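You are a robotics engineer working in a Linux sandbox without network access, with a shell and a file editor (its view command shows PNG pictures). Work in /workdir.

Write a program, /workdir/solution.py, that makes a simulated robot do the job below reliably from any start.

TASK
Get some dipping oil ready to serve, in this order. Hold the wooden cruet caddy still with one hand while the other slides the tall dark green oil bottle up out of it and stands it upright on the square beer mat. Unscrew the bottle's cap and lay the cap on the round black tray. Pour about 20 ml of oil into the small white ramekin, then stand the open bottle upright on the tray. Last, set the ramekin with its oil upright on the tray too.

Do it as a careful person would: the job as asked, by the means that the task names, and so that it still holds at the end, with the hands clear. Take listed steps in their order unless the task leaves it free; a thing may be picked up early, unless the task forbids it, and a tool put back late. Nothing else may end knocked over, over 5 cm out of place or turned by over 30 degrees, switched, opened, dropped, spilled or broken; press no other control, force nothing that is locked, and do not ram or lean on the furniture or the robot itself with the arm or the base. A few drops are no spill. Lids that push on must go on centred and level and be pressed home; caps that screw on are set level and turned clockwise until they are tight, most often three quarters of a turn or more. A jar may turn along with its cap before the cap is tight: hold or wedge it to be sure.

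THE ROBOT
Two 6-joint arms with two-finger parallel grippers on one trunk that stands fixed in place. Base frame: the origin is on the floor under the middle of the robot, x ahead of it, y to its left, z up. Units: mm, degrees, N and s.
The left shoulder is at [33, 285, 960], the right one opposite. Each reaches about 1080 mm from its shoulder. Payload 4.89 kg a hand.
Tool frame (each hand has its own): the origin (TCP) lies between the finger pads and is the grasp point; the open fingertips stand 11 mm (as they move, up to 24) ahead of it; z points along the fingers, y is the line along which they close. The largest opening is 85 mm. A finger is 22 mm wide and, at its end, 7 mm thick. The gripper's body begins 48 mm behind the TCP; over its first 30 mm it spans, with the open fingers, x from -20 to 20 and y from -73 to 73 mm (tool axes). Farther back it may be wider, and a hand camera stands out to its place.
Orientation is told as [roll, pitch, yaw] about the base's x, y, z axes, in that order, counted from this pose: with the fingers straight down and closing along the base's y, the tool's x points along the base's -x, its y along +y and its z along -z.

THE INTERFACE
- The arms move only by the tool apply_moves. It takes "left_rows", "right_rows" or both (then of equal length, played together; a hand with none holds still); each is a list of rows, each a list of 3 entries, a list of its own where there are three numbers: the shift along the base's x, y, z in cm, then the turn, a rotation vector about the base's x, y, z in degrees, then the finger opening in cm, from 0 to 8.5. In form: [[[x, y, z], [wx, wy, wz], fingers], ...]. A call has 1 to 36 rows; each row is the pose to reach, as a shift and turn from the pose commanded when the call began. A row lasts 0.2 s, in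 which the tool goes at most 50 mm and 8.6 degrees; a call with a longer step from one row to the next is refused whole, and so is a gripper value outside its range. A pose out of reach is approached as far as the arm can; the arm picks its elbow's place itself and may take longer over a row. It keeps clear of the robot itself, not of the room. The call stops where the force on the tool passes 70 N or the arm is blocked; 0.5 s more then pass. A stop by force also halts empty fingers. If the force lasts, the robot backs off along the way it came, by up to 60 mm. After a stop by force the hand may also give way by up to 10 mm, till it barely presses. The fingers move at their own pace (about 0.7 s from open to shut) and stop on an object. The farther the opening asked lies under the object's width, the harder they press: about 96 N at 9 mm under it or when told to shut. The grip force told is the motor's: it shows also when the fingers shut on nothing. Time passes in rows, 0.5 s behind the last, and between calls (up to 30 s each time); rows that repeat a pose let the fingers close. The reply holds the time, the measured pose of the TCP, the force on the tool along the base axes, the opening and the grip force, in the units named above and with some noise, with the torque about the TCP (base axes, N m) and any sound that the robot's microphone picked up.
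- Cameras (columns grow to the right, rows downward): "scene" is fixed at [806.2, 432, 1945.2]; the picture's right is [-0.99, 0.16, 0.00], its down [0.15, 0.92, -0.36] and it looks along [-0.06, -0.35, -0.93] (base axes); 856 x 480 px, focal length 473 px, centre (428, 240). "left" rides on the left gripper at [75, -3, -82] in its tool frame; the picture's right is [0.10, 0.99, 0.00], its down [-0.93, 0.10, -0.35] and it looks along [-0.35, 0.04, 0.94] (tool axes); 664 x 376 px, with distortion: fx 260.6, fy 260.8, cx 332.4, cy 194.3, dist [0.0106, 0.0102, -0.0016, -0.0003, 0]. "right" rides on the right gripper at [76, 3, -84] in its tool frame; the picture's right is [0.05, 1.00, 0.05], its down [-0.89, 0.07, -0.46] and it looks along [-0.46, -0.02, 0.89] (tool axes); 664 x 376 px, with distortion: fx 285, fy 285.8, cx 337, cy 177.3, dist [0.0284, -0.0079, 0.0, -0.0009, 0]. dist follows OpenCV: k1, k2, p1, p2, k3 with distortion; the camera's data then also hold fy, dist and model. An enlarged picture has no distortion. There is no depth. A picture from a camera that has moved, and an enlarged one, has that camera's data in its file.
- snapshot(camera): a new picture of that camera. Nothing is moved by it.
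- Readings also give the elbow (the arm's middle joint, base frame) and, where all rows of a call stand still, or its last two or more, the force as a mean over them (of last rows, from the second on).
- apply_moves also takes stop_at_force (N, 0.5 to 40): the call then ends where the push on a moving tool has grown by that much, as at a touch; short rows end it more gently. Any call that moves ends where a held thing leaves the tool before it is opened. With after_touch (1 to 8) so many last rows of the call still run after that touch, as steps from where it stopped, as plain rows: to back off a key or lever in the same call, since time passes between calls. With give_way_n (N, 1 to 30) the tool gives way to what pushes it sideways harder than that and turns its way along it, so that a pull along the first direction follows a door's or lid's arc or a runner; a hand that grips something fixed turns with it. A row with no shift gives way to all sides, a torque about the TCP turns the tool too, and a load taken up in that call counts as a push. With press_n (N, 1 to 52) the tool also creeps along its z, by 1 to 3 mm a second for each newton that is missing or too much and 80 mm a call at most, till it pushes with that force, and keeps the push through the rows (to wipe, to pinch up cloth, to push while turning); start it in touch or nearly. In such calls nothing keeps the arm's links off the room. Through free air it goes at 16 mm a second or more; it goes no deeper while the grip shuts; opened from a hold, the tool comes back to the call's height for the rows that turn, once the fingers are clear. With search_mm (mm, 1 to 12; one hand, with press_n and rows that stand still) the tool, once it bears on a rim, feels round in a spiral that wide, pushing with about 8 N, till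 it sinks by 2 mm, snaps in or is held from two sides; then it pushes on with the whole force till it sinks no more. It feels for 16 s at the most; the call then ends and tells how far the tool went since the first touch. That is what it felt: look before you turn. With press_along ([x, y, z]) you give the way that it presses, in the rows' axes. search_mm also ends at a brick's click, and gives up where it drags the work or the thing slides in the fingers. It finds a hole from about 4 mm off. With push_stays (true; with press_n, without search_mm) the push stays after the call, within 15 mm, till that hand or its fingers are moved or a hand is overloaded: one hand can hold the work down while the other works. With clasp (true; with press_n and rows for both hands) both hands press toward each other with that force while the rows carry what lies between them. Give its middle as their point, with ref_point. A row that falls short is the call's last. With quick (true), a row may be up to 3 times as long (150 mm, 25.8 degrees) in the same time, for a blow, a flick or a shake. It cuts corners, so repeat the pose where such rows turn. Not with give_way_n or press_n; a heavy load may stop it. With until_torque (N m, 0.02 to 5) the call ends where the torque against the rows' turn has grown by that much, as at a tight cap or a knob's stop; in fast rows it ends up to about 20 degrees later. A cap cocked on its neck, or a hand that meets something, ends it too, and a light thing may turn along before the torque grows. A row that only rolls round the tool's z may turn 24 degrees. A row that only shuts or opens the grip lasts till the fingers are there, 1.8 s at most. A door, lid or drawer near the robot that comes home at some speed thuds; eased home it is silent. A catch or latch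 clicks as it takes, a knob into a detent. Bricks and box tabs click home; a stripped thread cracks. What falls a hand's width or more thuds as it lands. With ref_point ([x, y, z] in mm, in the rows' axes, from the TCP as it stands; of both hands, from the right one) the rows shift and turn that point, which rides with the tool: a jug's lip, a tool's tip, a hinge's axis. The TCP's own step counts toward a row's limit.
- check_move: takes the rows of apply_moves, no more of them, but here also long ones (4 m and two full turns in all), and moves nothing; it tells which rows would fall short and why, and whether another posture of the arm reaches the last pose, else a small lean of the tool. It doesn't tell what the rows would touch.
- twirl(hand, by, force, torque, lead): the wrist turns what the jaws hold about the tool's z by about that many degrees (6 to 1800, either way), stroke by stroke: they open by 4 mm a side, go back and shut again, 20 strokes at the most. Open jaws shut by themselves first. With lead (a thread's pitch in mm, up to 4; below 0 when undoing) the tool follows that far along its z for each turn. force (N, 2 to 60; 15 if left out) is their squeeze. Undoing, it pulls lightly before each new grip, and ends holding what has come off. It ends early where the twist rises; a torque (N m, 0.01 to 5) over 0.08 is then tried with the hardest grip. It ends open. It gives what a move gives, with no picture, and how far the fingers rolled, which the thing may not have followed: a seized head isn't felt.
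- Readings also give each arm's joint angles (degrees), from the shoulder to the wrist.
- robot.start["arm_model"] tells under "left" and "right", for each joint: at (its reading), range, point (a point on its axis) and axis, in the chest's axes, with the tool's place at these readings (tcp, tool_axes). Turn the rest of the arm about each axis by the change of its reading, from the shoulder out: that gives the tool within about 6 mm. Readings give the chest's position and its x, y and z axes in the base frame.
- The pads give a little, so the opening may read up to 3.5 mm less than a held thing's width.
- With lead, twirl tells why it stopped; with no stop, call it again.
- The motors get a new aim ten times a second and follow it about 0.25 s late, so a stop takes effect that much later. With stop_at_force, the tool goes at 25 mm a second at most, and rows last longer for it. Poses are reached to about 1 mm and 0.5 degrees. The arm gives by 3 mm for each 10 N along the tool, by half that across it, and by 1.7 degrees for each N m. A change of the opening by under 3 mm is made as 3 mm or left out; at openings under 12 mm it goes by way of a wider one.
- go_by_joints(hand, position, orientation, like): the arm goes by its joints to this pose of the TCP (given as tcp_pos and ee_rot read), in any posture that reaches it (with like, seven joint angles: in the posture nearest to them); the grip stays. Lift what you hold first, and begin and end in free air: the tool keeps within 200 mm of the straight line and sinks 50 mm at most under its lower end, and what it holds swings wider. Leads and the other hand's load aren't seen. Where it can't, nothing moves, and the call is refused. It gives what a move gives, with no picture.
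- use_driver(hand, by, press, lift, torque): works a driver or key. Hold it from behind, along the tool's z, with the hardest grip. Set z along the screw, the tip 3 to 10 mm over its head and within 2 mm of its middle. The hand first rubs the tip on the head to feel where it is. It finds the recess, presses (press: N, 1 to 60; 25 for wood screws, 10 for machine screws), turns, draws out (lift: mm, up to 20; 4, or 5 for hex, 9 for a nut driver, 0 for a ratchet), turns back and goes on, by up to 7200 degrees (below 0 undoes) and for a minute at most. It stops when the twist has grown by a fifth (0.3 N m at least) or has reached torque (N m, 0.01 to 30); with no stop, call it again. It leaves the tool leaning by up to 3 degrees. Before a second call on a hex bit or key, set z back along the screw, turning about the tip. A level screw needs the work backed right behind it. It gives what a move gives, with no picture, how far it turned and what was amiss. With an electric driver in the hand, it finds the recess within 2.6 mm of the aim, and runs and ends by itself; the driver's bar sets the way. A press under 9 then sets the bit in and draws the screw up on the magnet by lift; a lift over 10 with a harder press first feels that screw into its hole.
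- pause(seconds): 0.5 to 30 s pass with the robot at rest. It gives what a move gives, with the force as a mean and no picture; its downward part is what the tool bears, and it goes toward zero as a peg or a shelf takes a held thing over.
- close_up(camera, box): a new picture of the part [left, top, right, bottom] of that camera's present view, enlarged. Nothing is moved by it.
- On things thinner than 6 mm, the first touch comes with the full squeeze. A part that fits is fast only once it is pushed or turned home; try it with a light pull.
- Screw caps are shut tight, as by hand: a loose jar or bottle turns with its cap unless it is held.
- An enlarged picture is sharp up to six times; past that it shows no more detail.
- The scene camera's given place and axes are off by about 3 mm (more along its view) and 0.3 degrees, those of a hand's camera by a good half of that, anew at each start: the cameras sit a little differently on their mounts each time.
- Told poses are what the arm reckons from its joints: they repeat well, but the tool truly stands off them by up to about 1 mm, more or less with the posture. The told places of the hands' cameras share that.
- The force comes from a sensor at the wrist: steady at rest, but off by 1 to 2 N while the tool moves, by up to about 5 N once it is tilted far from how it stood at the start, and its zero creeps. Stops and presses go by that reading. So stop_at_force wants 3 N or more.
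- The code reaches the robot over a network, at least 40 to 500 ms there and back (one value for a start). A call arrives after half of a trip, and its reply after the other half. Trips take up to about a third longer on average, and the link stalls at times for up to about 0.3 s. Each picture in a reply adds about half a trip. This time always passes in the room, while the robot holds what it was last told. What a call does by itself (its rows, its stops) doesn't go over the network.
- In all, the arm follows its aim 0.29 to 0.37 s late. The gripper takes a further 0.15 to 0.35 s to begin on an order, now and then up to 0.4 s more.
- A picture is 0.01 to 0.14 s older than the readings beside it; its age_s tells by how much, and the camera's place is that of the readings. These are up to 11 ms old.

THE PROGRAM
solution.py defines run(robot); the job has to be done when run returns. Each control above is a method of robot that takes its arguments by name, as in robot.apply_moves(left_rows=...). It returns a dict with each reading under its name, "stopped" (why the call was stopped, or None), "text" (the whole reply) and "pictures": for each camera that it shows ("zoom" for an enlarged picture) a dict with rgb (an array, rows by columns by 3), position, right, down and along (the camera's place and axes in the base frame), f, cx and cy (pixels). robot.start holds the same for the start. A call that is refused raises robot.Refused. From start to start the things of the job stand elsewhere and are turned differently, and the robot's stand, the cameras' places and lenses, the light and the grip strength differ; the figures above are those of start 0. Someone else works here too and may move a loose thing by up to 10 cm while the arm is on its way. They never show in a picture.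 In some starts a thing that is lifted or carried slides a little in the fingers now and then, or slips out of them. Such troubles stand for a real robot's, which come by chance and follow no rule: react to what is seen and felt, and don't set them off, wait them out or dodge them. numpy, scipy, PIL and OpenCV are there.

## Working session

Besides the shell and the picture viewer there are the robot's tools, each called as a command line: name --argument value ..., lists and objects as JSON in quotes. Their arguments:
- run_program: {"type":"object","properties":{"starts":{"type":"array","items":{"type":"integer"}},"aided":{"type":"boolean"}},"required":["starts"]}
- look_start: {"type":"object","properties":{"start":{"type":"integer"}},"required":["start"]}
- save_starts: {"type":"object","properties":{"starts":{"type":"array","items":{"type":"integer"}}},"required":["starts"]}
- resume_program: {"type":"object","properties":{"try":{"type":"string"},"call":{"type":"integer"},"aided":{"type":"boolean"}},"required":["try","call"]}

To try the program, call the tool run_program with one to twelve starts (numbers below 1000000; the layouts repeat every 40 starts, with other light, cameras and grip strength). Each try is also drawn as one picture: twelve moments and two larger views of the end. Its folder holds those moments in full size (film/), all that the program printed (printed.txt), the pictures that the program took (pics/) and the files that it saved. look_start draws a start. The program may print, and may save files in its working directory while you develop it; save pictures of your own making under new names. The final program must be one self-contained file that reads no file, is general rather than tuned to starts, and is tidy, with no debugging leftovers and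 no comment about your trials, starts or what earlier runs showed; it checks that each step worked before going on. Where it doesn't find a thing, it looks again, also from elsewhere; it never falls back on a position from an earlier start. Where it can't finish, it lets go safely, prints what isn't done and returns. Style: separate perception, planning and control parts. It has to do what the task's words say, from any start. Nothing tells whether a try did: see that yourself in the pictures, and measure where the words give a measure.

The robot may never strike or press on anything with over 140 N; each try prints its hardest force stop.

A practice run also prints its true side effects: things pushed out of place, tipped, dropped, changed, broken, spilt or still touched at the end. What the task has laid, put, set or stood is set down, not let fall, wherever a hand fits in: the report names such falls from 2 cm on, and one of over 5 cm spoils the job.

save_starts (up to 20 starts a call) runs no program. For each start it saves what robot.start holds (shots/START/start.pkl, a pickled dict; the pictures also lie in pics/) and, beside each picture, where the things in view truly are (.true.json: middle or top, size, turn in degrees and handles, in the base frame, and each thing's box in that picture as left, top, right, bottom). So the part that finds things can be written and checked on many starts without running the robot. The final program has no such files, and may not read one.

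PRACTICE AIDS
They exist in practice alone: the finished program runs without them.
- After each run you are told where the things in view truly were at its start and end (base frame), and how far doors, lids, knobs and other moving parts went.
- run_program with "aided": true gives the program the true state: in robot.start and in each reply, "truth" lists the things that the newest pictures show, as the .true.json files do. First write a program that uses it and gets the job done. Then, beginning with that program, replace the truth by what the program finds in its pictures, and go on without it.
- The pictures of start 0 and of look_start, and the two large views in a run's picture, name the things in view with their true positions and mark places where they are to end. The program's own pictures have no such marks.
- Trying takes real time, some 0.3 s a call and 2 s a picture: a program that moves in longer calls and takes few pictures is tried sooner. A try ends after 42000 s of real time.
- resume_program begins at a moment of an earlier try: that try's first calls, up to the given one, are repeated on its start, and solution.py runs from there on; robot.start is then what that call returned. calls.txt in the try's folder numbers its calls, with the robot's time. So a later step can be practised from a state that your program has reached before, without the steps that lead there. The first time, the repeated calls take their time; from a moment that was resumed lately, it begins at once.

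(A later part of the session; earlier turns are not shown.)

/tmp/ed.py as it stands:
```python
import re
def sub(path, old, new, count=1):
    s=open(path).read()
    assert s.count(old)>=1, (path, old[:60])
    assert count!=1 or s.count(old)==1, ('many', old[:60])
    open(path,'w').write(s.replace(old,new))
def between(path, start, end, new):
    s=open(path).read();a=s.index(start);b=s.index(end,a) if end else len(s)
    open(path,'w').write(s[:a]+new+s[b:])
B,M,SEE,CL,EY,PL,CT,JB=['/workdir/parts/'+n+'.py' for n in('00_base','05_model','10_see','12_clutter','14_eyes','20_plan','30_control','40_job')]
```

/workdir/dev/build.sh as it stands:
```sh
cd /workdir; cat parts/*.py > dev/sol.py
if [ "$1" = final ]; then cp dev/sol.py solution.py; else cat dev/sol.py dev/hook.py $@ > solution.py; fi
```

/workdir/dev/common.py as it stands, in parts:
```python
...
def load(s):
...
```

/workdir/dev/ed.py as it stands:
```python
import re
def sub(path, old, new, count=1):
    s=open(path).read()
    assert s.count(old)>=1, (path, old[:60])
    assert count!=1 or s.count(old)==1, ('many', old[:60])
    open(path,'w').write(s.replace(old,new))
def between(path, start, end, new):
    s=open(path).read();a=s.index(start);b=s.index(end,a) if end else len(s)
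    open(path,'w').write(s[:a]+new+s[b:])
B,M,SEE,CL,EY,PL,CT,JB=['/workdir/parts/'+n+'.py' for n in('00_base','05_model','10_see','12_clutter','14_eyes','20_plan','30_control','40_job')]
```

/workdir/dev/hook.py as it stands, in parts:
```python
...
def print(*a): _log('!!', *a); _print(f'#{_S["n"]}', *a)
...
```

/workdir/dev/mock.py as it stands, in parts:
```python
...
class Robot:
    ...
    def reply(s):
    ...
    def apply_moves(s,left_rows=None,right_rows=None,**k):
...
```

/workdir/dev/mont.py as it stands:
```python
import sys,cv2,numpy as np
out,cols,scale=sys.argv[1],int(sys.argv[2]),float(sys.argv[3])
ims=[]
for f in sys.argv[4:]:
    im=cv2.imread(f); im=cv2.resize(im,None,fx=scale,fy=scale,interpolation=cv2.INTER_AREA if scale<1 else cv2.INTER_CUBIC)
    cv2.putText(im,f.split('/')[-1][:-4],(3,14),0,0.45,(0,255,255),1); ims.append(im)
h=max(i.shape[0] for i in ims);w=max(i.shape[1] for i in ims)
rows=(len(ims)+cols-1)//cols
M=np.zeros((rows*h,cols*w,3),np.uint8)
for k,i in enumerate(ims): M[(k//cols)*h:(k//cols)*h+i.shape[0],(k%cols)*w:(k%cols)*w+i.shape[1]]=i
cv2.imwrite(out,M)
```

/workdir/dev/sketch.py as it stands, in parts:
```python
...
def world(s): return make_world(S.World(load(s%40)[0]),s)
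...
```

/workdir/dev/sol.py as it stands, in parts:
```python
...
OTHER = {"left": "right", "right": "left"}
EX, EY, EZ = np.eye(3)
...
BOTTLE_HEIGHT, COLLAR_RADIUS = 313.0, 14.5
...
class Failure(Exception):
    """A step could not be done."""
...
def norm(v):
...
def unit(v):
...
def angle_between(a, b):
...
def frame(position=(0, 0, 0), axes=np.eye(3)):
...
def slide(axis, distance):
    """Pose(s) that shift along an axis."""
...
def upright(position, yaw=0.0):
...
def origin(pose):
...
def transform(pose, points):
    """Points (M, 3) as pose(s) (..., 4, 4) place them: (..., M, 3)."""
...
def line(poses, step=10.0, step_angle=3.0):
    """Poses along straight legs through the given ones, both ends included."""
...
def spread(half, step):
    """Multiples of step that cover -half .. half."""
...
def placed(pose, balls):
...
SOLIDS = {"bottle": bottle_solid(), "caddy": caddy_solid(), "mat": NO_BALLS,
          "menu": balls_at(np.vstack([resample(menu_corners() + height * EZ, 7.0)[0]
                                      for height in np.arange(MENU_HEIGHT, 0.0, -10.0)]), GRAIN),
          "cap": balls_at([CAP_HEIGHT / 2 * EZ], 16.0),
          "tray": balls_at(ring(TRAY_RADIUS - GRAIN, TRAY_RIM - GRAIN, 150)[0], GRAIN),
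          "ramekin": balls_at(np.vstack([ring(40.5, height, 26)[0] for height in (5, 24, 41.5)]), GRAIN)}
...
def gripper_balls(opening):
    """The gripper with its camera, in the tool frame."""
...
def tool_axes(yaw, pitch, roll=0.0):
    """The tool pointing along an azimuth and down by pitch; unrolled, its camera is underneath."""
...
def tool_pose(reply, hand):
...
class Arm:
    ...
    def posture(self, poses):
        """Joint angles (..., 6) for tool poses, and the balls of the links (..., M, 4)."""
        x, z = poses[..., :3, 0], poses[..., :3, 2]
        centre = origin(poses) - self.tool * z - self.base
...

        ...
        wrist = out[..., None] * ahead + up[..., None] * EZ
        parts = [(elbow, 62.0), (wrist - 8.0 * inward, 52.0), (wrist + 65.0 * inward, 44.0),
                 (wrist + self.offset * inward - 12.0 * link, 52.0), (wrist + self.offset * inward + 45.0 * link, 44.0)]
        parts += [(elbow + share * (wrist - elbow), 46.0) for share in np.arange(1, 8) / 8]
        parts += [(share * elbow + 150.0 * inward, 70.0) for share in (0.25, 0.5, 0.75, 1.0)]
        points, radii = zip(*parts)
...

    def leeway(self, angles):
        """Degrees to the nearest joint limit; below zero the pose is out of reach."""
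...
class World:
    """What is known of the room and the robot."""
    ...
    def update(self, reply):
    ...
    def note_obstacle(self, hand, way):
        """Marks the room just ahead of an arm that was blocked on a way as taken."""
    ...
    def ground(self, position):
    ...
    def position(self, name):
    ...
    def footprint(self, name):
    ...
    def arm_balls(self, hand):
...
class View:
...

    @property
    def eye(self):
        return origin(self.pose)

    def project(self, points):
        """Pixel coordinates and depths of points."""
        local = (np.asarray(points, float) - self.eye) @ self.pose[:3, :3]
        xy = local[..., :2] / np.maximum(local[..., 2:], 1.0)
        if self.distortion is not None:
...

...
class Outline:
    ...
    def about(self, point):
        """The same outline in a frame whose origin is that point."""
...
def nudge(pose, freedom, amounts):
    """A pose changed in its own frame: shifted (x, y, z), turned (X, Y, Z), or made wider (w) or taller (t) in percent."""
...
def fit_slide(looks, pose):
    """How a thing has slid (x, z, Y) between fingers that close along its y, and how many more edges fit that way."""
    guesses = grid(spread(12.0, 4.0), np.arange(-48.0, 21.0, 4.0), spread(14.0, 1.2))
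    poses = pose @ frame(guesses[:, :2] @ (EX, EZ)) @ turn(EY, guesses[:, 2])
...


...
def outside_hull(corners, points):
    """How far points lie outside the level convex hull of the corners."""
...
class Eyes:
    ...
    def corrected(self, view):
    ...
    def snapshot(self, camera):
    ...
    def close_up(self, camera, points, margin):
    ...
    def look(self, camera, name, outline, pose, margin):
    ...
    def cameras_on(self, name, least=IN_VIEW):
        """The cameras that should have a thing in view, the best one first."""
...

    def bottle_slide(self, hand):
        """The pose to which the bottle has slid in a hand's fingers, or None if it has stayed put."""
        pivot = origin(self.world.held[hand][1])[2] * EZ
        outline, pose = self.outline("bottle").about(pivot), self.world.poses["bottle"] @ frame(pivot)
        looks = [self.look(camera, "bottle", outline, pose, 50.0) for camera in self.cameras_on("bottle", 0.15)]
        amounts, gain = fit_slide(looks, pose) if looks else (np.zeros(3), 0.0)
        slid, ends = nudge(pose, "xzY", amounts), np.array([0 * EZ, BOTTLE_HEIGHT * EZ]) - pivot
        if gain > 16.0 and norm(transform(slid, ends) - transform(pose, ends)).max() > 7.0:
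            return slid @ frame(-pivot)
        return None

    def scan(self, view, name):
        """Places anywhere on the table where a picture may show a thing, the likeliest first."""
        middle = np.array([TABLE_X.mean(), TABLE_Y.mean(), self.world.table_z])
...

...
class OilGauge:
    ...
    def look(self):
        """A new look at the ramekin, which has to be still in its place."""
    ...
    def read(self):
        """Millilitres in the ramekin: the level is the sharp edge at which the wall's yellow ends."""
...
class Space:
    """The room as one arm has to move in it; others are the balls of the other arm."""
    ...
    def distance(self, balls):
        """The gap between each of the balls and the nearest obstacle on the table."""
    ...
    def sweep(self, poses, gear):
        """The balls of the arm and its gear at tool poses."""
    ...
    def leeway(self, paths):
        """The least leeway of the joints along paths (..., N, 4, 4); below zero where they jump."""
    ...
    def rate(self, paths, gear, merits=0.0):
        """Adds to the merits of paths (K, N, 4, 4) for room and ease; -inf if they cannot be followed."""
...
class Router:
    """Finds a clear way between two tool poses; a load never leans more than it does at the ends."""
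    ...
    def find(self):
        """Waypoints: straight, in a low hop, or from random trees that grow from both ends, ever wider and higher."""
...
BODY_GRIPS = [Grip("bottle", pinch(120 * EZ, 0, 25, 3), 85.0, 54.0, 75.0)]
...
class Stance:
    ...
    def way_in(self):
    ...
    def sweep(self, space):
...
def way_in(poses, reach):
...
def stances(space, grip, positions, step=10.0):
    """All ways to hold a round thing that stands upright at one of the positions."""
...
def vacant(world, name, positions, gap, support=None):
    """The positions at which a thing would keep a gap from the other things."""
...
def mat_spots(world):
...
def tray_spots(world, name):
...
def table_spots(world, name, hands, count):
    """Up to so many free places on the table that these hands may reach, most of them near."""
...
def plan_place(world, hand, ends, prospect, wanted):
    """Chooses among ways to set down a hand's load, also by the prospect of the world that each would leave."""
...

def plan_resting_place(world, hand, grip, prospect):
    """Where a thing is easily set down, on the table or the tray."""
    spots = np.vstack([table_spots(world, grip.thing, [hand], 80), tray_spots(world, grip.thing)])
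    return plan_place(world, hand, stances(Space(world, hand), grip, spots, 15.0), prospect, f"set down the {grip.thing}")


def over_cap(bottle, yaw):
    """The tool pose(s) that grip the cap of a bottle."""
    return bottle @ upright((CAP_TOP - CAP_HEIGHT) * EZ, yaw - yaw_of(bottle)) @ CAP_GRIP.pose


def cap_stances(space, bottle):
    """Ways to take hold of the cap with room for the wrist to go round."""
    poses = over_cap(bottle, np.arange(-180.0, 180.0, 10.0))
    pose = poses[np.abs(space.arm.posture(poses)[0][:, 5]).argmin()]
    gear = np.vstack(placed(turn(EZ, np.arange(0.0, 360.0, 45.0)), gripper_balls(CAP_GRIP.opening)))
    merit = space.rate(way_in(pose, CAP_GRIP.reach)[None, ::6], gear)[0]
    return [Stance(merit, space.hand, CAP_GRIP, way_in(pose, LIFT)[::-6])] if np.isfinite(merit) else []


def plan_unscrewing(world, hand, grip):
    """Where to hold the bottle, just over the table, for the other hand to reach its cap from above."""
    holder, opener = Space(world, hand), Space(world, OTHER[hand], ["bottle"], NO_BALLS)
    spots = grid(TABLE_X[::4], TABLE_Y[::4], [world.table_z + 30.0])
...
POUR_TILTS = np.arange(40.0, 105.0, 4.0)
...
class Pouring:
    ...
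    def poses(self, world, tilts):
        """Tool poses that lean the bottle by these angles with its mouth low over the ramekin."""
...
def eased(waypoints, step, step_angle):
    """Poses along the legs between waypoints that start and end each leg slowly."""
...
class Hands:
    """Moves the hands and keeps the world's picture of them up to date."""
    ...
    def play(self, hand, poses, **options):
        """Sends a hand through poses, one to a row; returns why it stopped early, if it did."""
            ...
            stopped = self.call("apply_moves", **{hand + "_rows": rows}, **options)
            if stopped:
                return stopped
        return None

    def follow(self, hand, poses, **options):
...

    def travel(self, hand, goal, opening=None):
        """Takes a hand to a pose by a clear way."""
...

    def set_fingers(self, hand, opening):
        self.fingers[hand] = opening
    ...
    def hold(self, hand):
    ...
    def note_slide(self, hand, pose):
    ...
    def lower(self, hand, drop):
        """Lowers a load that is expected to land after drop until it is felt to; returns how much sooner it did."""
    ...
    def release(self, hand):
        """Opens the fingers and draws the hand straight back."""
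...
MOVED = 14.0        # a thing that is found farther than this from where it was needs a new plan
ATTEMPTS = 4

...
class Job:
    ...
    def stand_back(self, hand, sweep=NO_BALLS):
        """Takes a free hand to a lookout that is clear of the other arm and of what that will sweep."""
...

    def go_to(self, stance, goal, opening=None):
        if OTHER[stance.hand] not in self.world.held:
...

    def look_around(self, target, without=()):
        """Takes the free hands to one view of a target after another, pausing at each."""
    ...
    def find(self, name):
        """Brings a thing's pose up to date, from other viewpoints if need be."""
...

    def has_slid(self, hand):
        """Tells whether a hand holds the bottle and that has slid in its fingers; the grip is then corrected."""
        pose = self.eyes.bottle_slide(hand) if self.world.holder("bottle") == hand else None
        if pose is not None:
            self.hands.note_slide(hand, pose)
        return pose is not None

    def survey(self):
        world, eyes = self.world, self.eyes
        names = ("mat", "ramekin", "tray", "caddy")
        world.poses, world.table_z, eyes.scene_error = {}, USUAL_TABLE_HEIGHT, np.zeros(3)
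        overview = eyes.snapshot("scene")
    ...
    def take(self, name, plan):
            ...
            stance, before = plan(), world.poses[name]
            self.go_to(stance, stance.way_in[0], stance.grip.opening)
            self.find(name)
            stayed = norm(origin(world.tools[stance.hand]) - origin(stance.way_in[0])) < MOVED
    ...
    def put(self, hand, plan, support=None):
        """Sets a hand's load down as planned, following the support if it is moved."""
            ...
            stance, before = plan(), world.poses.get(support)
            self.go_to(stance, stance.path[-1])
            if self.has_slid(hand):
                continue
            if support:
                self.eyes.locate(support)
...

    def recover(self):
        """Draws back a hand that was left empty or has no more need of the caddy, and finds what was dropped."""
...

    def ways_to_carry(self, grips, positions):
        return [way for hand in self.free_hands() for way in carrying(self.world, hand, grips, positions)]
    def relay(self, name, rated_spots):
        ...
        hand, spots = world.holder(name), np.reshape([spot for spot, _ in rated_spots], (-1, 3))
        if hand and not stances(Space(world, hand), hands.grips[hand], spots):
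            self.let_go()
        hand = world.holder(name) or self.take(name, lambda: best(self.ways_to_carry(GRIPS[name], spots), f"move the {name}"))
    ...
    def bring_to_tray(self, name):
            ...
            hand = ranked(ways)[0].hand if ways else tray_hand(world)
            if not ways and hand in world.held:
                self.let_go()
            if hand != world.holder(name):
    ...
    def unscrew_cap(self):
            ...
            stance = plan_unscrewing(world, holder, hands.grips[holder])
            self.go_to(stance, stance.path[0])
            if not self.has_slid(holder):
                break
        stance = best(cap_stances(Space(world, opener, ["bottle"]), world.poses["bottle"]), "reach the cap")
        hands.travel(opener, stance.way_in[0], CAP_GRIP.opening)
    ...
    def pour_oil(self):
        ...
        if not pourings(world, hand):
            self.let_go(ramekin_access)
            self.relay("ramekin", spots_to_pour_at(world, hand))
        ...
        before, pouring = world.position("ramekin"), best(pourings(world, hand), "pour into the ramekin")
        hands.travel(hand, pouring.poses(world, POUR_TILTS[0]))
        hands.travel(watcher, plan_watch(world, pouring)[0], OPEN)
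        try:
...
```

View /tmp/b.png

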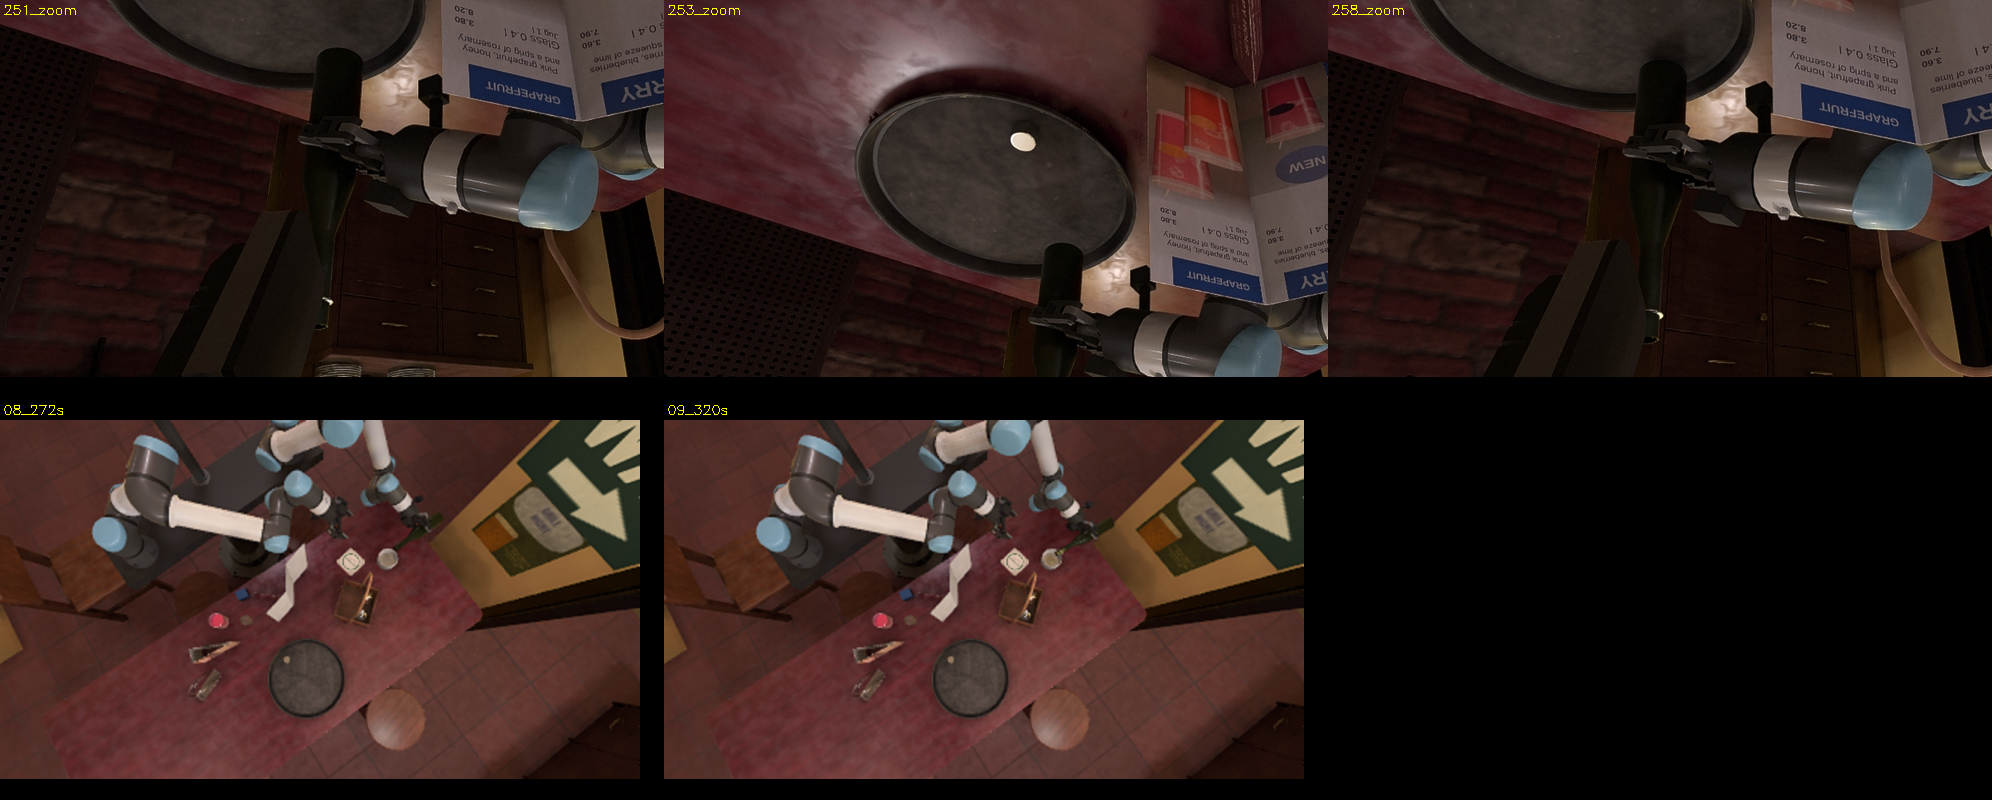

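```bash
cd /workdir && cat > solution.py <<'E'
import numpy as np
def run(robot):
    def mv(d, n=1):
        return robot.apply_moves(left_rows=[[[c*(k+1)/n/10 for c in d],[0,0,0],0] for k in range(n)])
    def probe(tag):
        tot=0
        for k in range(12):
            r=mv((0,0,-3));tot+=3
            hit=[q for q in r if 'leant' in q]
            if hit or r['stopped']: break
        print(tag,r['left_tcp_pos'],r['left_ee_rot'],r['left_joint angles'],r['left_elbow'],hit,r['stopped'])
        return tot
    t=probe('here')
    robot.snapshot(camera='scene');robot.close_up(camera='scene',box=[360,120,580,340]);robot.snapshot(camera='right')
    mv((0,0,t),3)
    for d in((-15,0,0),(-15,0,0),(-15,0,0),(0,25,0)):
        mv(d,3);mv((0,0,probe(d)),3)
E
```

```text
(no output)
```

resume_program --try "026_start129" --call 223 --aided true

```text
start 129: the program ran to its end; ended at 467 s after 70 calls; force stops 0; side effects: oil cruet is still touched; picture: runs/027_start129/film.png
truly, at the start (base frame, mm): cruet caddy middle [846.0, 193.0, 940.0], turned 35.0 degrees; tall oil bottle middle [815.0, 160.0, 911.0], turned 119.0 degrees; beer mat middle [674.0, 312.0, 748.0], turned -174.0 degrees; round tray middle [961.0, -175.0, 759.0], turned 3.0 degrees; ramekin middle [1118.0, 301.0, 770.0], turned 22.0 degrees; menu left panel middle [576.0, 87.0, 893.0], turned to 41.0 degrees (shut 172.0, open 0.0); folding drinks menu middle [629.0, 6.0, 893.0], turned -36.0 degrees; menu right panel middle [680.0, -75.0, 893.0], turned to 43.0 degrees (shut 172.0, open 0.0)
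truly, at the end (base frame, mm): cruet caddy middle [845.0, 194.0, 940.0], turned 34.0 degrees; tall oil bottle middle [945.0, -59.0, 945.0], turned 104.0 degrees; beer mat middle [674.0, 312.0, 748.0], turned -174.0 degrees; round tray middle [961.0, -175.0, 759.0], turned 3.0 degrees; ramekin middle [774.0, 444.0, 770.0], turned 76.0 degrees; lid middle [848.0, -195.0, 762.0], turned 169.0 degrees; menu right panel middle [680.0, -75.0, 893.0], turned to 43.0 degrees (shut 172.0, open 0.0); salt shaker middle [901.0, 184.0, 799.0], turned 10.0 degrees; folding drinks menu middle [629.0, 6.0, 893.0], turned -36.0 degrees; pepper shaker middle [856.0, 250.0, 799.0], turned 10.0 degrees; happy hour card middle [580.0, -84.0, 776.0], turned -136.0 degrees; menu left panel middle [576.0, 87.0, 893.0], turned to 41.0 degrees (shut 172.0, open 0.0); shot glass middle [603.0, -232.0, 775.0], turned -115.0 degrees
truly, parts that move: menu left panel turns from 172 (shut) to 0 (open) degrees: 41 at the start, 41 to 41 on the way, 41 at the end; menu right panel turns from 172 (shut) to 0 (open) degrees: 43 at the start, 43 to 43 on the way, 43 at the end
here [987.7, -82.6, 874.4] [-0.4, -65.0, -29.8] [18.7, 80.0, 0.0, 32.0, 176.6, 79.6, -4.7] [453.9, 279.0, 1034.0] [] None
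(-15, 0, 0) [972.9, -82.9, 878.2] [-0.3, -65.2, -29.9] [19.1, 77.0, 0.0, 38.2, 179.9, 79.9, -4.6] [449.0, 277.9, 1055.9] ['the left forearm leant on something, up to 14 N'] None
(-15, 0, 0) [958.0, -82.3, 879.4] [-0.2, -65.3, -30.0] [19.4, 74.5, 0.0, 43.4, 182.8, 80.2, -4.5] [444.1, 276.9, 1073.1] ['the left forearm leant on something, up to 20 N'] None
(-15, 0, 0) [942.4, -82.1, 878.7] [-0.3, -65.1, -29.9] [19.8, 72.1, 0.0, 48.5, 185.4, 80.5, -4.3] [438.0, 277.0, 1090.1] ['the left forearm leant on something, up to 6 N'] None
(0, 25, 0) [942.5, -57.6, 879.4] [-0.3, -65.1, -29.9] [18.1, 70.3, 0.0, 52.5, 187.4, 79.0, -5.0] [438.1, 288.9, 1103.1] ['the left forearm leant on something, up to 10 N'] None
```

```bash
cd /workdir && ls runs/027_start129/pics | tail -8; cat > dev/t25.py <<'E'
import sys,json,glob;sys.path.insert(0,'/workdir/dev')
from sketch import *
W=world(9);del W.poses['bottle'];W.poses['caddy']=S.upright((845,194,747.5),34)
np.set_printoptions(precision=1)
for p,e in(([987.7, -82.6, 874.4],[-0.4, -65.0, -29.8]),([972.9, -82.9, 878.2],[-0.3, -65.2, -29.9]),([958.0, -82.3, 879.4],[-0.2, -65.3, -30.0]),([942.4, -82.1, 878.7],[-0.3, -65.1, -29.9]),([942.5, -57.6, 879.4],[-0.3, -65.1, -29.9])):
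    P=S.tool_pose({'left_tcp_pos':p,'left_ee_rot':e},'left');a,b=W.arms['left'].posture(P)
    C=S.placed(W.poses['caddy'],S.SOLIDS['caddy']);inw=S.unit(b[2,:3]-b[1,:3]);w=b[1,:3]+8*inw
    print(a,b[0,:3],w)
    print('  along wrist axis',np.array([(S.norm(C[:,:3]-(w+k*inw))-C[:,3]).min() for k in range(-20,141,20)]))
    f=S.unit(b[0,:3]-w);print('  along forearm',np.array([(S.norm(C[:,:3]-(w+k*f))-C[:,3]).min() for k in range(0,141,20)]))
print(load(9)[0]['arm_model']['left']['point'])
E
python dev/t25.py; python dev/mont.py /tmp/b.png 2 1.4 $(ls runs/027_start129/pics/*.png | tail -2)
```

```text
270_scene.json
270_scene.png
271_zoom.json
271_zoom.png
272_right.json
272_right.png
[ 18.7  80.1  31.8 176.5  79.6  -4.7] [ 456.3  285.5 1032.7] [800.6 168.6 886.4]
  along wrist axis [ 68.3  61.3  57.1  56.8  60.5  67.6  77.3  88.7 101.4]
  along forearm [ 61.3  65.2  71.4  79.3  88.4  98.5 110.1 123.8]
[ 19.1  77.   38.  179.8  79.9  -4.6] [ 451.1  284.5 1055.2] [786.7 168.3 889.2]
  along wrist axis [ 65.6  60.6  59.4  61.9  68.1  77.   87.8  99.9 113. ]
  along forearm [ 60.6  67.8  76.7  86.8  97.7 109.3 122.7 137.7]
[ 19.4  74.5  43.5 182.8  80.2  -4.5] [ 446.   283.9 1073.6] [772.6 168.9 890. ]
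  along wrist axis [ 62.4  60.1  61.5  66.7  74.9  85.2  97.  109.9 123.5]
  along forearm [ 60.1  69.9  80.9  92.8 105.1 118.4 133.3 148.3]
[ 19.8  72.2  48.4 185.4  80.5  -4.3] [ 440.5  283.1 1089.8] [757.9 169.  890.2]
  along wrist axis [ 60.5  61.   65.3  72.9  82.8  94.3 107.  120.5 134.6]
  along forearm [ 61.   73.1  85.9  99.1 112.6 127.5 143.6 159.1]
[ 18.1  70.3  52.4 187.3  79.   -5. ] [ 440.2  295.9 1102.9] [753.6 193.6 890.9]
  along wrist axis [ 57.9  61.   62.8  68.2  76.3  86.4  98.  110.6 123.8]
  along forearm [ 61.   72.5  85.   98.8 114.4 128.4 142.3 156.7]
[[60.0, 420.0, 0.0], [77.4, 283.1, 0.0], [77.4, 283.1, 0.0], [-40.8, 400.1, 412.4], [334.4, 447.8, 515.3], [350.4, 321.8, 515.3], [449.6, 334.4, 415.3]]
```

View /tmp/b.png

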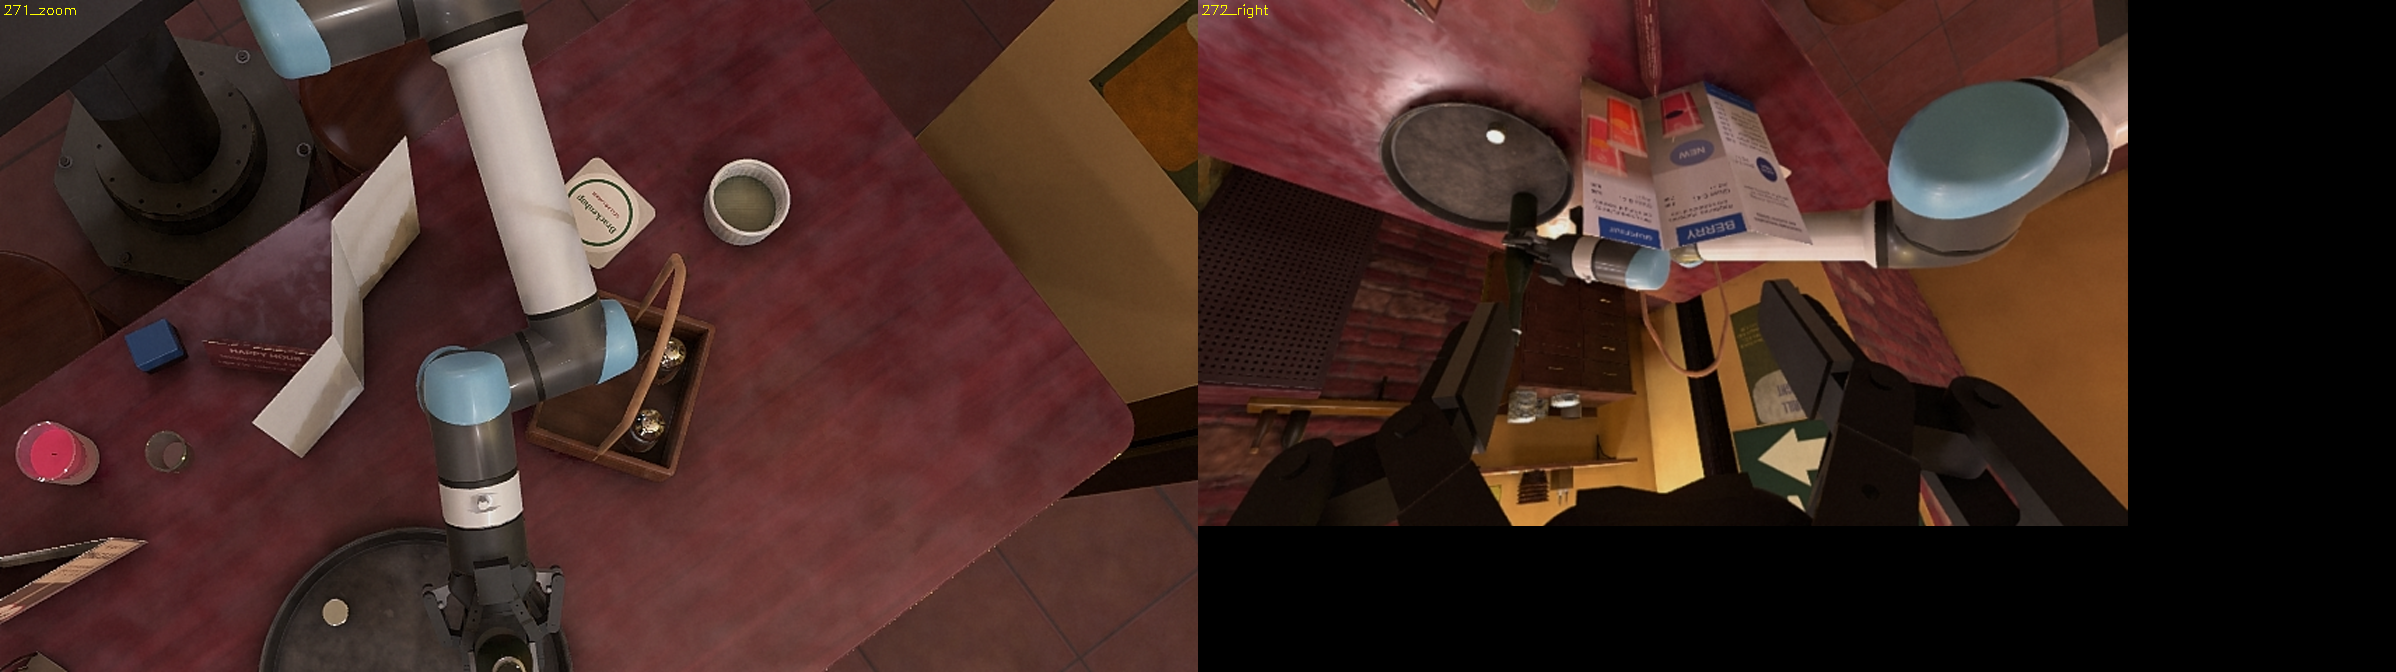

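```bash
cd /workdir && cat > dev/t25.py <<'E'
import sys,json,glob,pickle,base64;sys.path.insert(0,'/workdir/dev')
from sketch import *
W=world(9);del W.poses['bottle'];W.poses['caddy']=S.upright((845,194,747.5),34);W.poses['ramekin']=S.frame((774,444,747));W.clutter=np.load('/workdir/runs/026_start129/clutter.npy')
rng=np.random.default_rng(0);out=[]
for h,want in(('right',[7,8,9]),('right',[3]),('right',[2]),('right',[4])):
    sp=S.Space(W,h);N=60000
    P=S.frame(rng.uniform((600,-300,800),(1050,400,1400),(N,3)))@S.tool_axes(rng.uniform(-40,110,N),rng.uniform(0,90,N))
    P=P[sp.leeway(P[:,None])>8];b=sp.sweep(P,S.gripper_balls(85.));b[:,:16,3]-=6;d=np.minimum(sp.distance(b),b[...,2]-b[...,3]-W.table_z)
    up=sp.distance(b[:,want]+(0,0,10,0)).min(1)
    m=d[:,want].min(1);o=np.delete(d,want+([5,6,10,11] if len(want)>1 else []),1).min(1)
    sc=np.where((m>10)&(m<22)&(up-m>9.5),o-m,-99);i=sc.argmax();print(want,sc[i],m[i],S.origin(P[i]),b[i,want]);out.append((h,want,(S.slide(S.EZ,24-m[i])@P[i]).tolist()))
d=dict(load(9)[0]);d['pictures']={k:dict(v,rgb=np.zeros((2,2,3))) for k,v in d['pictures'].items()}
blob=base64.b64encode(pickle.dumps((d,{k:v for k,v in vars(W).items() if k in('poses','table_z','table','middle','sides','clutter')},out))).decode()
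open('/workdir/solution.py','w').write(open('/workdir/dev/sol.py').read()+f'''
import pickle,base64
def run(robot):
    d,v,out=pickle.loads(base64.b64decode("{blob}"));W=World(d);vars(W).update(v);W.update(robot.start);H=Hands(robot,W)
    H.fingers['left']=0;H.grips['left']=BODY_GRIPS[0];H.hold('left')
    H.travel('left',upright((650,640,1000),20)@BODY_GRIPS[0].pose)
    for h,want,P in out:
        P=np.array(P)
        try: H.travel(h,P)
        except Failure as e: print(e);continue
        for k in range(16):
            H.play(h,[slide(EZ,-2.5*(k+1))@P]);hit=[q for q in H.reply if 'leant' in q]
            if hit or H.reply['stopped']: break
        sp=Space(W,h);b=W.arm_balls(h);print(want,hit,np.minimum(sp.distance(b),b[:,2]-b[:,3]-W.table_z)[:12].round())
        H.play(h,[P])
''')
E
python dev/t25.py; ls -la solution.py
```

```text
[7, 8, 9] 34.80363437950022 10.196365620499783 [1029.  -31.  949.] [[ 622. -373.  984.   46.]
 [ 669. -369.  972.   46.]
 [ 717. -365.  961.   46.]]
[3] 34.79526687780938 10.204733122190618 [867.  10. 955.] [[ 693. -125. 1106.   52.]]
[2] 6.943461686952247 10.153653121835148 [624. 304. 889.] [[ 579.  121. 1097.   44.]]
[4] -5.860790780916261 12.81899272232274 [666. 201. 938.] [[ 579.   36. 1101.   44.]]
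-rw-r--r-- 1 agent agent 712333 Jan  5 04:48 solution.py
```

resume_program --try "026_start129" --call 223 --aided true

```text
start 129: the program ran to its end; ended at 486 s after 67 calls; force stops 0; side effects: oil cruet is still touched; picture: runs/028_start129/film.png
truly, at the start (base frame, mm): cruet caddy middle [846.0, 193.0, 940.0], turned 35.0 degrees; tall oil bottle middle [815.0, 160.0, 911.0], turned 119.0 degrees; beer mat middle [674.0, 312.0, 748.0], turned -174.0 degrees; round tray middle [961.0, -175.0, 759.0], turned 3.0 degrees; ramekin middle [1118.0, 301.0, 770.0], turned 22.0 degrees; menu left panel middle [576.0, 87.0, 893.0], turned to 41.0 degrees (shut 172.0, open 0.0); folding drinks menu middle [629.0, 6.0, 893.0], turned -36.0 degrees; menu right panel middle [680.0, -75.0, 893.0], turned to 43.0 degrees (shut 172.0, open 0.0)
truly, at the end (base frame, mm): cruet caddy middle [845.0, 194.0, 940.0], turned 34.0 degrees; tall oil bottle middle [650.0, 640.0, 1156.0], turned 154.0 degrees; beer mat middle [674.0, 312.0, 748.0], turned -174.0 degrees; round tray middle [961.0, -175.0, 759.0], turned 3.0 degrees; ramekin middle [774.0, 444.0, 770.0], turned 76.0 degrees; menu left panel middle [576.0, 87.0, 893.0], turned to 41.0 degrees (shut 172.0, open 0.0); folding drinks menu middle [629.0, 6.0, 893.0], turned -36.0 degrees; pepper shaker middle [856.0, 250.0, 799.0], turned 10.0 degrees; salt shaker middle [901.0, 184.0, 799.0], turned 10.0 degrees; menu right panel middle [680.0, -75.0, 893.0], turned to 43.1 degrees (shut 172.0, open 0.0); happy hour card middle [580.0, -84.0, 776.0], turned -136.0 degrees; table number block middle [496.0, -176.0, 773.0], turned -103.0 degrees
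truly, parts that move: menu left panel turns from 172 (shut) to 0 (open) degrees: 41 at the start, 41 to 41 on the way, 41 at the end; menu right panel turns from 172 (shut) to 0 (open) degrees: 43 at the start, 43 to 43.1 on the way, 43.1 at the end
[7, 8, 9] [] [ 22.  45.  45.  45.  45.  26.  15.   1. -12.   9.  45.  45.]
[3] ['the right forearm leant on something, up to 20 N'] [ 45.  45.  39. -14.  39.  45.  45.  45.  45.  45.  45.  45.]
[2] ['the right forearm leant on something, up to 13 N'] [45. 11.  0. 11. 42. 45. 45. 45. 45. 45. 32.  8.]
[4] ['the right forearm leant on something, up to 5 N'] [ 45.  11.  19.  -2. -12.  45.  45.  45.  45.  45.  45.  45.]
```

```bash
cd /workdir && python - <<'E'
import sys;sys.path.insert(0,'dev')
from ed import *
sub('dev/t25.py',"(('right',[7,8,9]),('right',[3]),('right',[2]),('right',[4]))","(('right',[7,8,9]),('right',[9,10]))")
sub('dev/t25.py',"sc=np.where((m>10)","sc=np.where((b[:,want[-1],2]>1080)&(m>10)")
sub('dev/t25.py',"24-m[i]","28-m[i]")
E
python dev/t25.py
```

```text
[7, 8, 9] -99.0 45.0 [ 887. -111.  825.] [[ 528. -392. 1116.   46.]
 [ 567. -390. 1087.   46.]
 [ 607. -387. 1058.   46.]]
[9, 10] 16.216331336849223 16.175295349299077 [ 781.  329. 1163.] [[ 535.   15. 1106.   46.]
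 [ 571.   48. 1106.   46.]]
```

resume_program --try "026_start129" --call 223 --aided true

```text
start 129: the program ran to its end; ended at 451 s after 33 calls; force stops 0; side effects: oil cruet is still touched; picture: runs/029_start129/film.png
truly, at the start (base frame, mm): cruet caddy middle [846.0, 193.0, 940.0], turned 35.0 degrees; tall oil bottle middle [815.0, 160.0, 911.0], turned 119.0 degrees; beer mat middle [674.0, 312.0, 748.0], turned -174.0 degrees; round tray middle [961.0, -175.0, 759.0], turned 3.0 degrees; ramekin middle [1118.0, 301.0, 770.0], turned 22.0 degrees; menu left panel middle [576.0, 87.0, 893.0], turned to 41.0 degrees (shut 172.0, open 0.0); folding drinks menu middle [629.0, 6.0, 893.0], turned -36.0 degrees; menu right panel middle [680.0, -75.0, 893.0], turned to 43.0 degrees (shut 172.0, open 0.0)
truly, at the end (base frame, mm): cruet caddy middle [845.0, 194.0, 940.0], turned 34.0 degrees; tall oil bottle middle [651.0, 640.0, 1157.0], turned 154.0 degrees; beer mat middle [674.0, 312.0, 748.0], turned -174.0 degrees; round tray middle [961.0, -175.0, 759.0], turned 3.0 degrees; ramekin middle [774.0, 444.0, 770.0], turned 76.0 degrees; pepper shaker middle [856.0, 250.0, 799.0], turned 10.0 degrees; menu left panel middle [576.0, 87.0, 893.0], turned to 41.0 degrees (shut 172.0, open 0.0); salt shaker middle [901.0, 184.0, 799.0], turned 10.0 degrees
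truly, parts that move: menu left panel turns from 172 (shut) to 0 (open) degrees: 41 at the start, 41 to 41 on the way, 41 at the end; menu right panel turns from 172 (shut) to 0 (open) degrees: 43 at the start, 43 to 43 on the way, 43 at the end
[7, 8, 9] [] [45.  3.  2. 15. 45. 45. 45. 45. 45. 45. 17. -4.]
[9, 10] ['the right forearm leant on something, up to 6 N'] [45. 38. 22. 34. 45. 45. 45. 45. 45. 27.  5. 12.]
```

```bash
cd /workdir && cp -r parts /tmp/parts_before_regrip && python - <<'E'
import sys;sys.path.insert(0,'dev')
from ed import *
sub(M,'(wrist - 8.0 * inward, 52.0)','(wrist, 62.0)')
sub(M,'share * (wrist - elbow), 46.0)','share * (wrist - elbow), 51.0)')
sub(SEE,'np.arange(-48.0, 21.0, 4.0), spread(14.0, 1.2))','np.arange(-56.0, 21.0, 4.0), spread(28.0, 1.2))')
between(EY,'    def bottle_slide(','    def scan(','''    def bottle_slide(self, hand):
        """The pose to which the bottle has slid in a hand's fingers, or None if it has stayed put."""
        height = origin(self.world.held[hand][1])[2]
        felt = np.interp(self.world.openings[hand], (21.0, 49.0), (230.0, 175.0), right=0.0)    # it tapers there
        pivot, pose = max(height, felt) * EZ, self.world.poses["bottle"] @ slide(EZ, height)
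        outline = self.outline("bottle").about(pivot)
        looks = [self.look(camera, "bottle", outline, pose, 70.0) for camera in self.cameras_on("bottle", 0.15)]
        amounts, gain = fit_slide(looks, pose) if looks else (np.zeros(3), 0.0)
        slid = nudge(pose, "xzY", amounts * (gain > 16.0)) @ frame(-pivot)
        moved = transform(slid - self.world.poses["bottle"], np.array([0 * EZ, BOTTLE_HEIGHT * EZ]))
        return slid if norm(moved).max() > 7.0 else None

''')
sub(PL,'''    @property
    def gear(self):
''','''    @property
    def firm(self):
        """False for a grip on the bottle's body that has slid up toward its shoulder."""
        return self.width < 50.0 or origin(self.pose)[2] < 136.0

    @property
    def gear(self):
''')
between(PL,'def plan_resting_place(','def over_cap(','''def plan_resting_place(world, hand, grip, prospect):
    """Where a thing is easily set down near by, on the table, the mat or the tray."""
    name = grip.thing
    spots = np.vstack([table_spots(world, name, [hand], 120), tray_spots(world, name),
                       vacant(world, name, mat_spots(world)[:1], 14.0, "mat")])
    ends = [replace(end, merit=end.merit - 0.05 * norm(origin(end.place) - world.position(name)))
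            for end in stances(Space(world, hand), grip, spots, 15.0)]
    return plan_place(world, hand, ends, prospect, f"set down the {name}")


def free_drop(world, hand):
    """How far a hand's load is over the ground, or None if it cannot be set straight down there."""
    name, space = world.held[hand][0], Space(world, hand)
    pose = world.poses[name]
    drop = origin(pose)[2] - world.ground(origin(pose))
    way = slide(EZ, np.linspace(0.0, -drop, 12)) @ world.tools[hand]
    clear = (angle_between(pose[:3, 2], EZ) < 5.0 and outside_hull(world.table, world.footprint(name)).max() < 0
             and space.distance(space.sweep(way, world.gear(hand))).min() > 6.0
             and np.isfinite(space.rate(way_in(way[-1:], 75.0), gripper_balls(85.0))[0]))
    return drop if clear else None


''')
sub(CT,'''            if stopped:
                return stopped
''','''            if stopped and "blocked" in stopped:
                self.world.note_obstacle(hand, np.array([here, *part]))
                raise Failure(f"the {hand} arm is blocked")
            if stopped:
                return stopped
''')
between(CT,'    def travel(','    def set_fingers(','''    def way_to(self, hand, goal, gear):
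        space = Space(self.world, hand, others=self.world.arm_balls(OTHER[hand]))
        return Router(space, self.world.tools[hand], goal, gear).find()

    def travel(self, hand, goal, opening):
        """Takes a free hand to a pose by a clear way, and its fingers to an opening."""
        self.fingers[hand] = min(opening, self.fingers[hand])
        gear = np.vstack([gripper_balls(opening), gripper_balls(self.fingers[hand])])
        self.follow(hand, eased(self.way_to(hand, goal, gear), 44.0, 7.5))
        if opening > self.fingers[hand]:
            self.set_fingers(hand, opening)

    def carry(self, hand, goal, leg):
        """Takes a load to a pose by a clear way, pausing after each leg of up to this length."""
        for pose in line(self.way_to(hand, goal, self.world.gear(hand)), leg, leg / 3)[1:]:
            self.follow(hand, eased([self.world.tools[hand], pose], 32.0, 6.0))
            yield

''')
sub(JB,'ATTEMPTS = 4','ATTEMPTS = 6')
between(JB,'    def go_to(','    def look_around(','''    def make_way(self, stance):
        if OTHER[stance.hand] not in self.world.held:
            self.stand_back(OTHER[stance.hand], stance.sweep(Space(self.world, stance.hand)))

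    def carry(self, hand, goal):
        """Takes a load to a pose, but no farther than to where it is seen to slide; tells whether it got there."""
        leg = 140.0 if self.world.holder("bottle") == hand else 1000.0
        return not any(self.has_slid(hand) for _ in self.hands.carry(hand, goal, leg))

''')
between(JB,'    def has_slid(','    def survey(','''    def has_slid(self, hand):
        """Tells whether a hand holds the bottle and that has slid in its fingers; the grip is then corrected."""
        pose = self.eyes.bottle_slide(hand) if self.world.holder("bottle") == hand else None
        if pose is not None:
            before = self.hands.grips[hand]
            self.hands.note_slide(hand, pose)
            if before.firm and not self.hands.grips[hand].firm:
                raise Failure("the bottle has slid so far that it has to be gripped anew")
        return pose is not None

''')
sub(JB,'''            self.go_to(stance, stance.way_in[0], stance.grip.opening)
''','''            self.make_way(stance)
            hands.travel(stance.hand, stance.way_in[0], stance.grip.opening)
''')
sub(JB,'''            self.go_to(stance, stance.path[-1])
            if self.has_slid(hand):
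                continue
''','''            self.make_way(stance)
            if not self.carry(hand, stance.path[-1]):
                continue
''')
between(JB,'    def recover(','    def ways_to_carry(','''    def park(self, hand, prospect=None):
        self.put(hand, lambda: plan_resting_place(self.world, hand, self.hands.grips[hand], prospect))

    def set_down(self, hand):
        """Sets a hand's load down right where it is, or else near by."""
        drop = free_drop(self.world, hand)
        if drop is None:
            return self.park(hand)
        self.hands.lower(hand, drop)
        self.hands.release(hand)

    def recover(self):
        """Draws back hands that are left idle, sets down a bottle that is slipping, and finds what was dropped."""
        world, hands = self.world, self.hands
        holder = world.holder("bottle")
        for hand, grip in list(hands.grips.items())[::-1]:
            if hand not in world.held or (grip.thing == "caddy" and not holder):
                hands.release(hand)
        if holder:
            self.has_slid(holder)
            if not hands.grips[holder].firm:
                self.set_down(holder)
        for name in sorted(world.dropped):
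            self.find(name)

    def let_go(self):
        for hand, grip in list(self.hands.grips.items())[::-1]:
            if grip.thing == "caddy":
                self.hands.release(hand)
            else:
                self.set_down(hand)

''')
sub(JB,'''hands.grips[hand], spots):
            self.let_go()''','''hands.grips[hand], spots):
            self.park(hand)''')
sub(JB,'''hand in world.held:
                self.let_go()''','''hand in world.held:
                self.park(hand)''')
sub(JB,'self.let_go(ramekin_access)','self.park(hand, ramekin_access)')
sub(JB,'''            self.go_to(stance, stance.path[0])
            if not self.has_slid(holder):
                break
''','''            self.make_way(stance)
            if self.carry(holder, stance.path[0]):
                break
''')
sub(JB,'''        hands.travel(hand, pouring.poses(world, POUR_TILTS[0]))
''','''        if not self.carry(hand, pouring.poses(world, POUR_TILTS[0])):
            raise Failure("the bottle has slid in the fingers")
''')
E
sh dev/build.sh; grep -n "go_to\|travel(" parts/*.py dev/dropcap.py dev/dump.py | cut -c1-150; cat dev/dropcap.py; timeout 560 sh dev/mockall.sh $(seq 0 39)
```

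```text
parts/30_control.py:70:    def travel(self, hand, goal, opening):
parts/40_job.py:31:            self.hands.travel(hand, goal, OPEN)
parts/40_job.py:51:                    self.hands.travel(hand, poses[merits.argmax()], OPEN)
parts/40_job.py:122:            hands.travel(stance.hand, stance.way_in[0], stance.grip.opening)
parts/40_job.py:314:        hands.travel(opener, stance.way_in[0], CAP_GRIP.opening)
parts/40_job.py:344:        hands.travel(watcher, plan_watch(world, pouring)[0], OPEN)
dev/dropcap.py:16:        self.go_to(st, g); w = H.fingers[hand]; H.set_fingers(hand, 50.0); print('DROPPED at', origin(g)); H.set_fingers(hand, 15.0)

_D = {'n': 0, 'rng': None}
@_wrap(Job, 'put')
def _(f, self, hand, plan, support=None):
    H, W = self.hands, self.world
    if H.grips[hand].thing == 'cap' and support == 'tray' and _D['n'] < 3:
        rng = _D['rng'] = _D['rng'] or np.random.default_rng(int(abs(W.position('mat')[1])))
        _D['n'] += 1
        st = plan(); goal = st.path[-1].copy()
        if _D['n'] == 1: goal[:3, 3] = table_spots(W, 'ramekin')[-1] + (0, 0, 50)
        else: goal[:3, 3] = (goal[:3, 3] + W.position('tray')) / 2 + (0, 0, rng.uniform(0, 30))
        for k in range(200):
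            g = frame(origin(goal)) @ tool_axes(rng.uniform(-90, 40), rng.uniform(25, 45 + k / 8))
            if np.isfinite(Space(W, hand).rate(g[None, None], W.gear(hand))[0]): break
            goal[2, 3] += 0.5
        self.go_to(st, g); w = H.fingers[hand]; H.set_fingers(hand, 50.0); print('DROPPED at', origin(g)); H.set_fingers(hand, 15.0)
    return f(self, hand, plan, support)
@_wrap(Job, 'pour_oil')
def _(f, self): raise StopIteration
24 cpu35 SLIDE(0,30) L+cad R+cad m46 lean0 L+bot L- SLIDE(0,-30) L+cad L+bot R- watch(585,41,111) L- R+bot HIGH226b R- !! NOWAY move ramekin FAIL
1 troubled, 1 failed of 40
```

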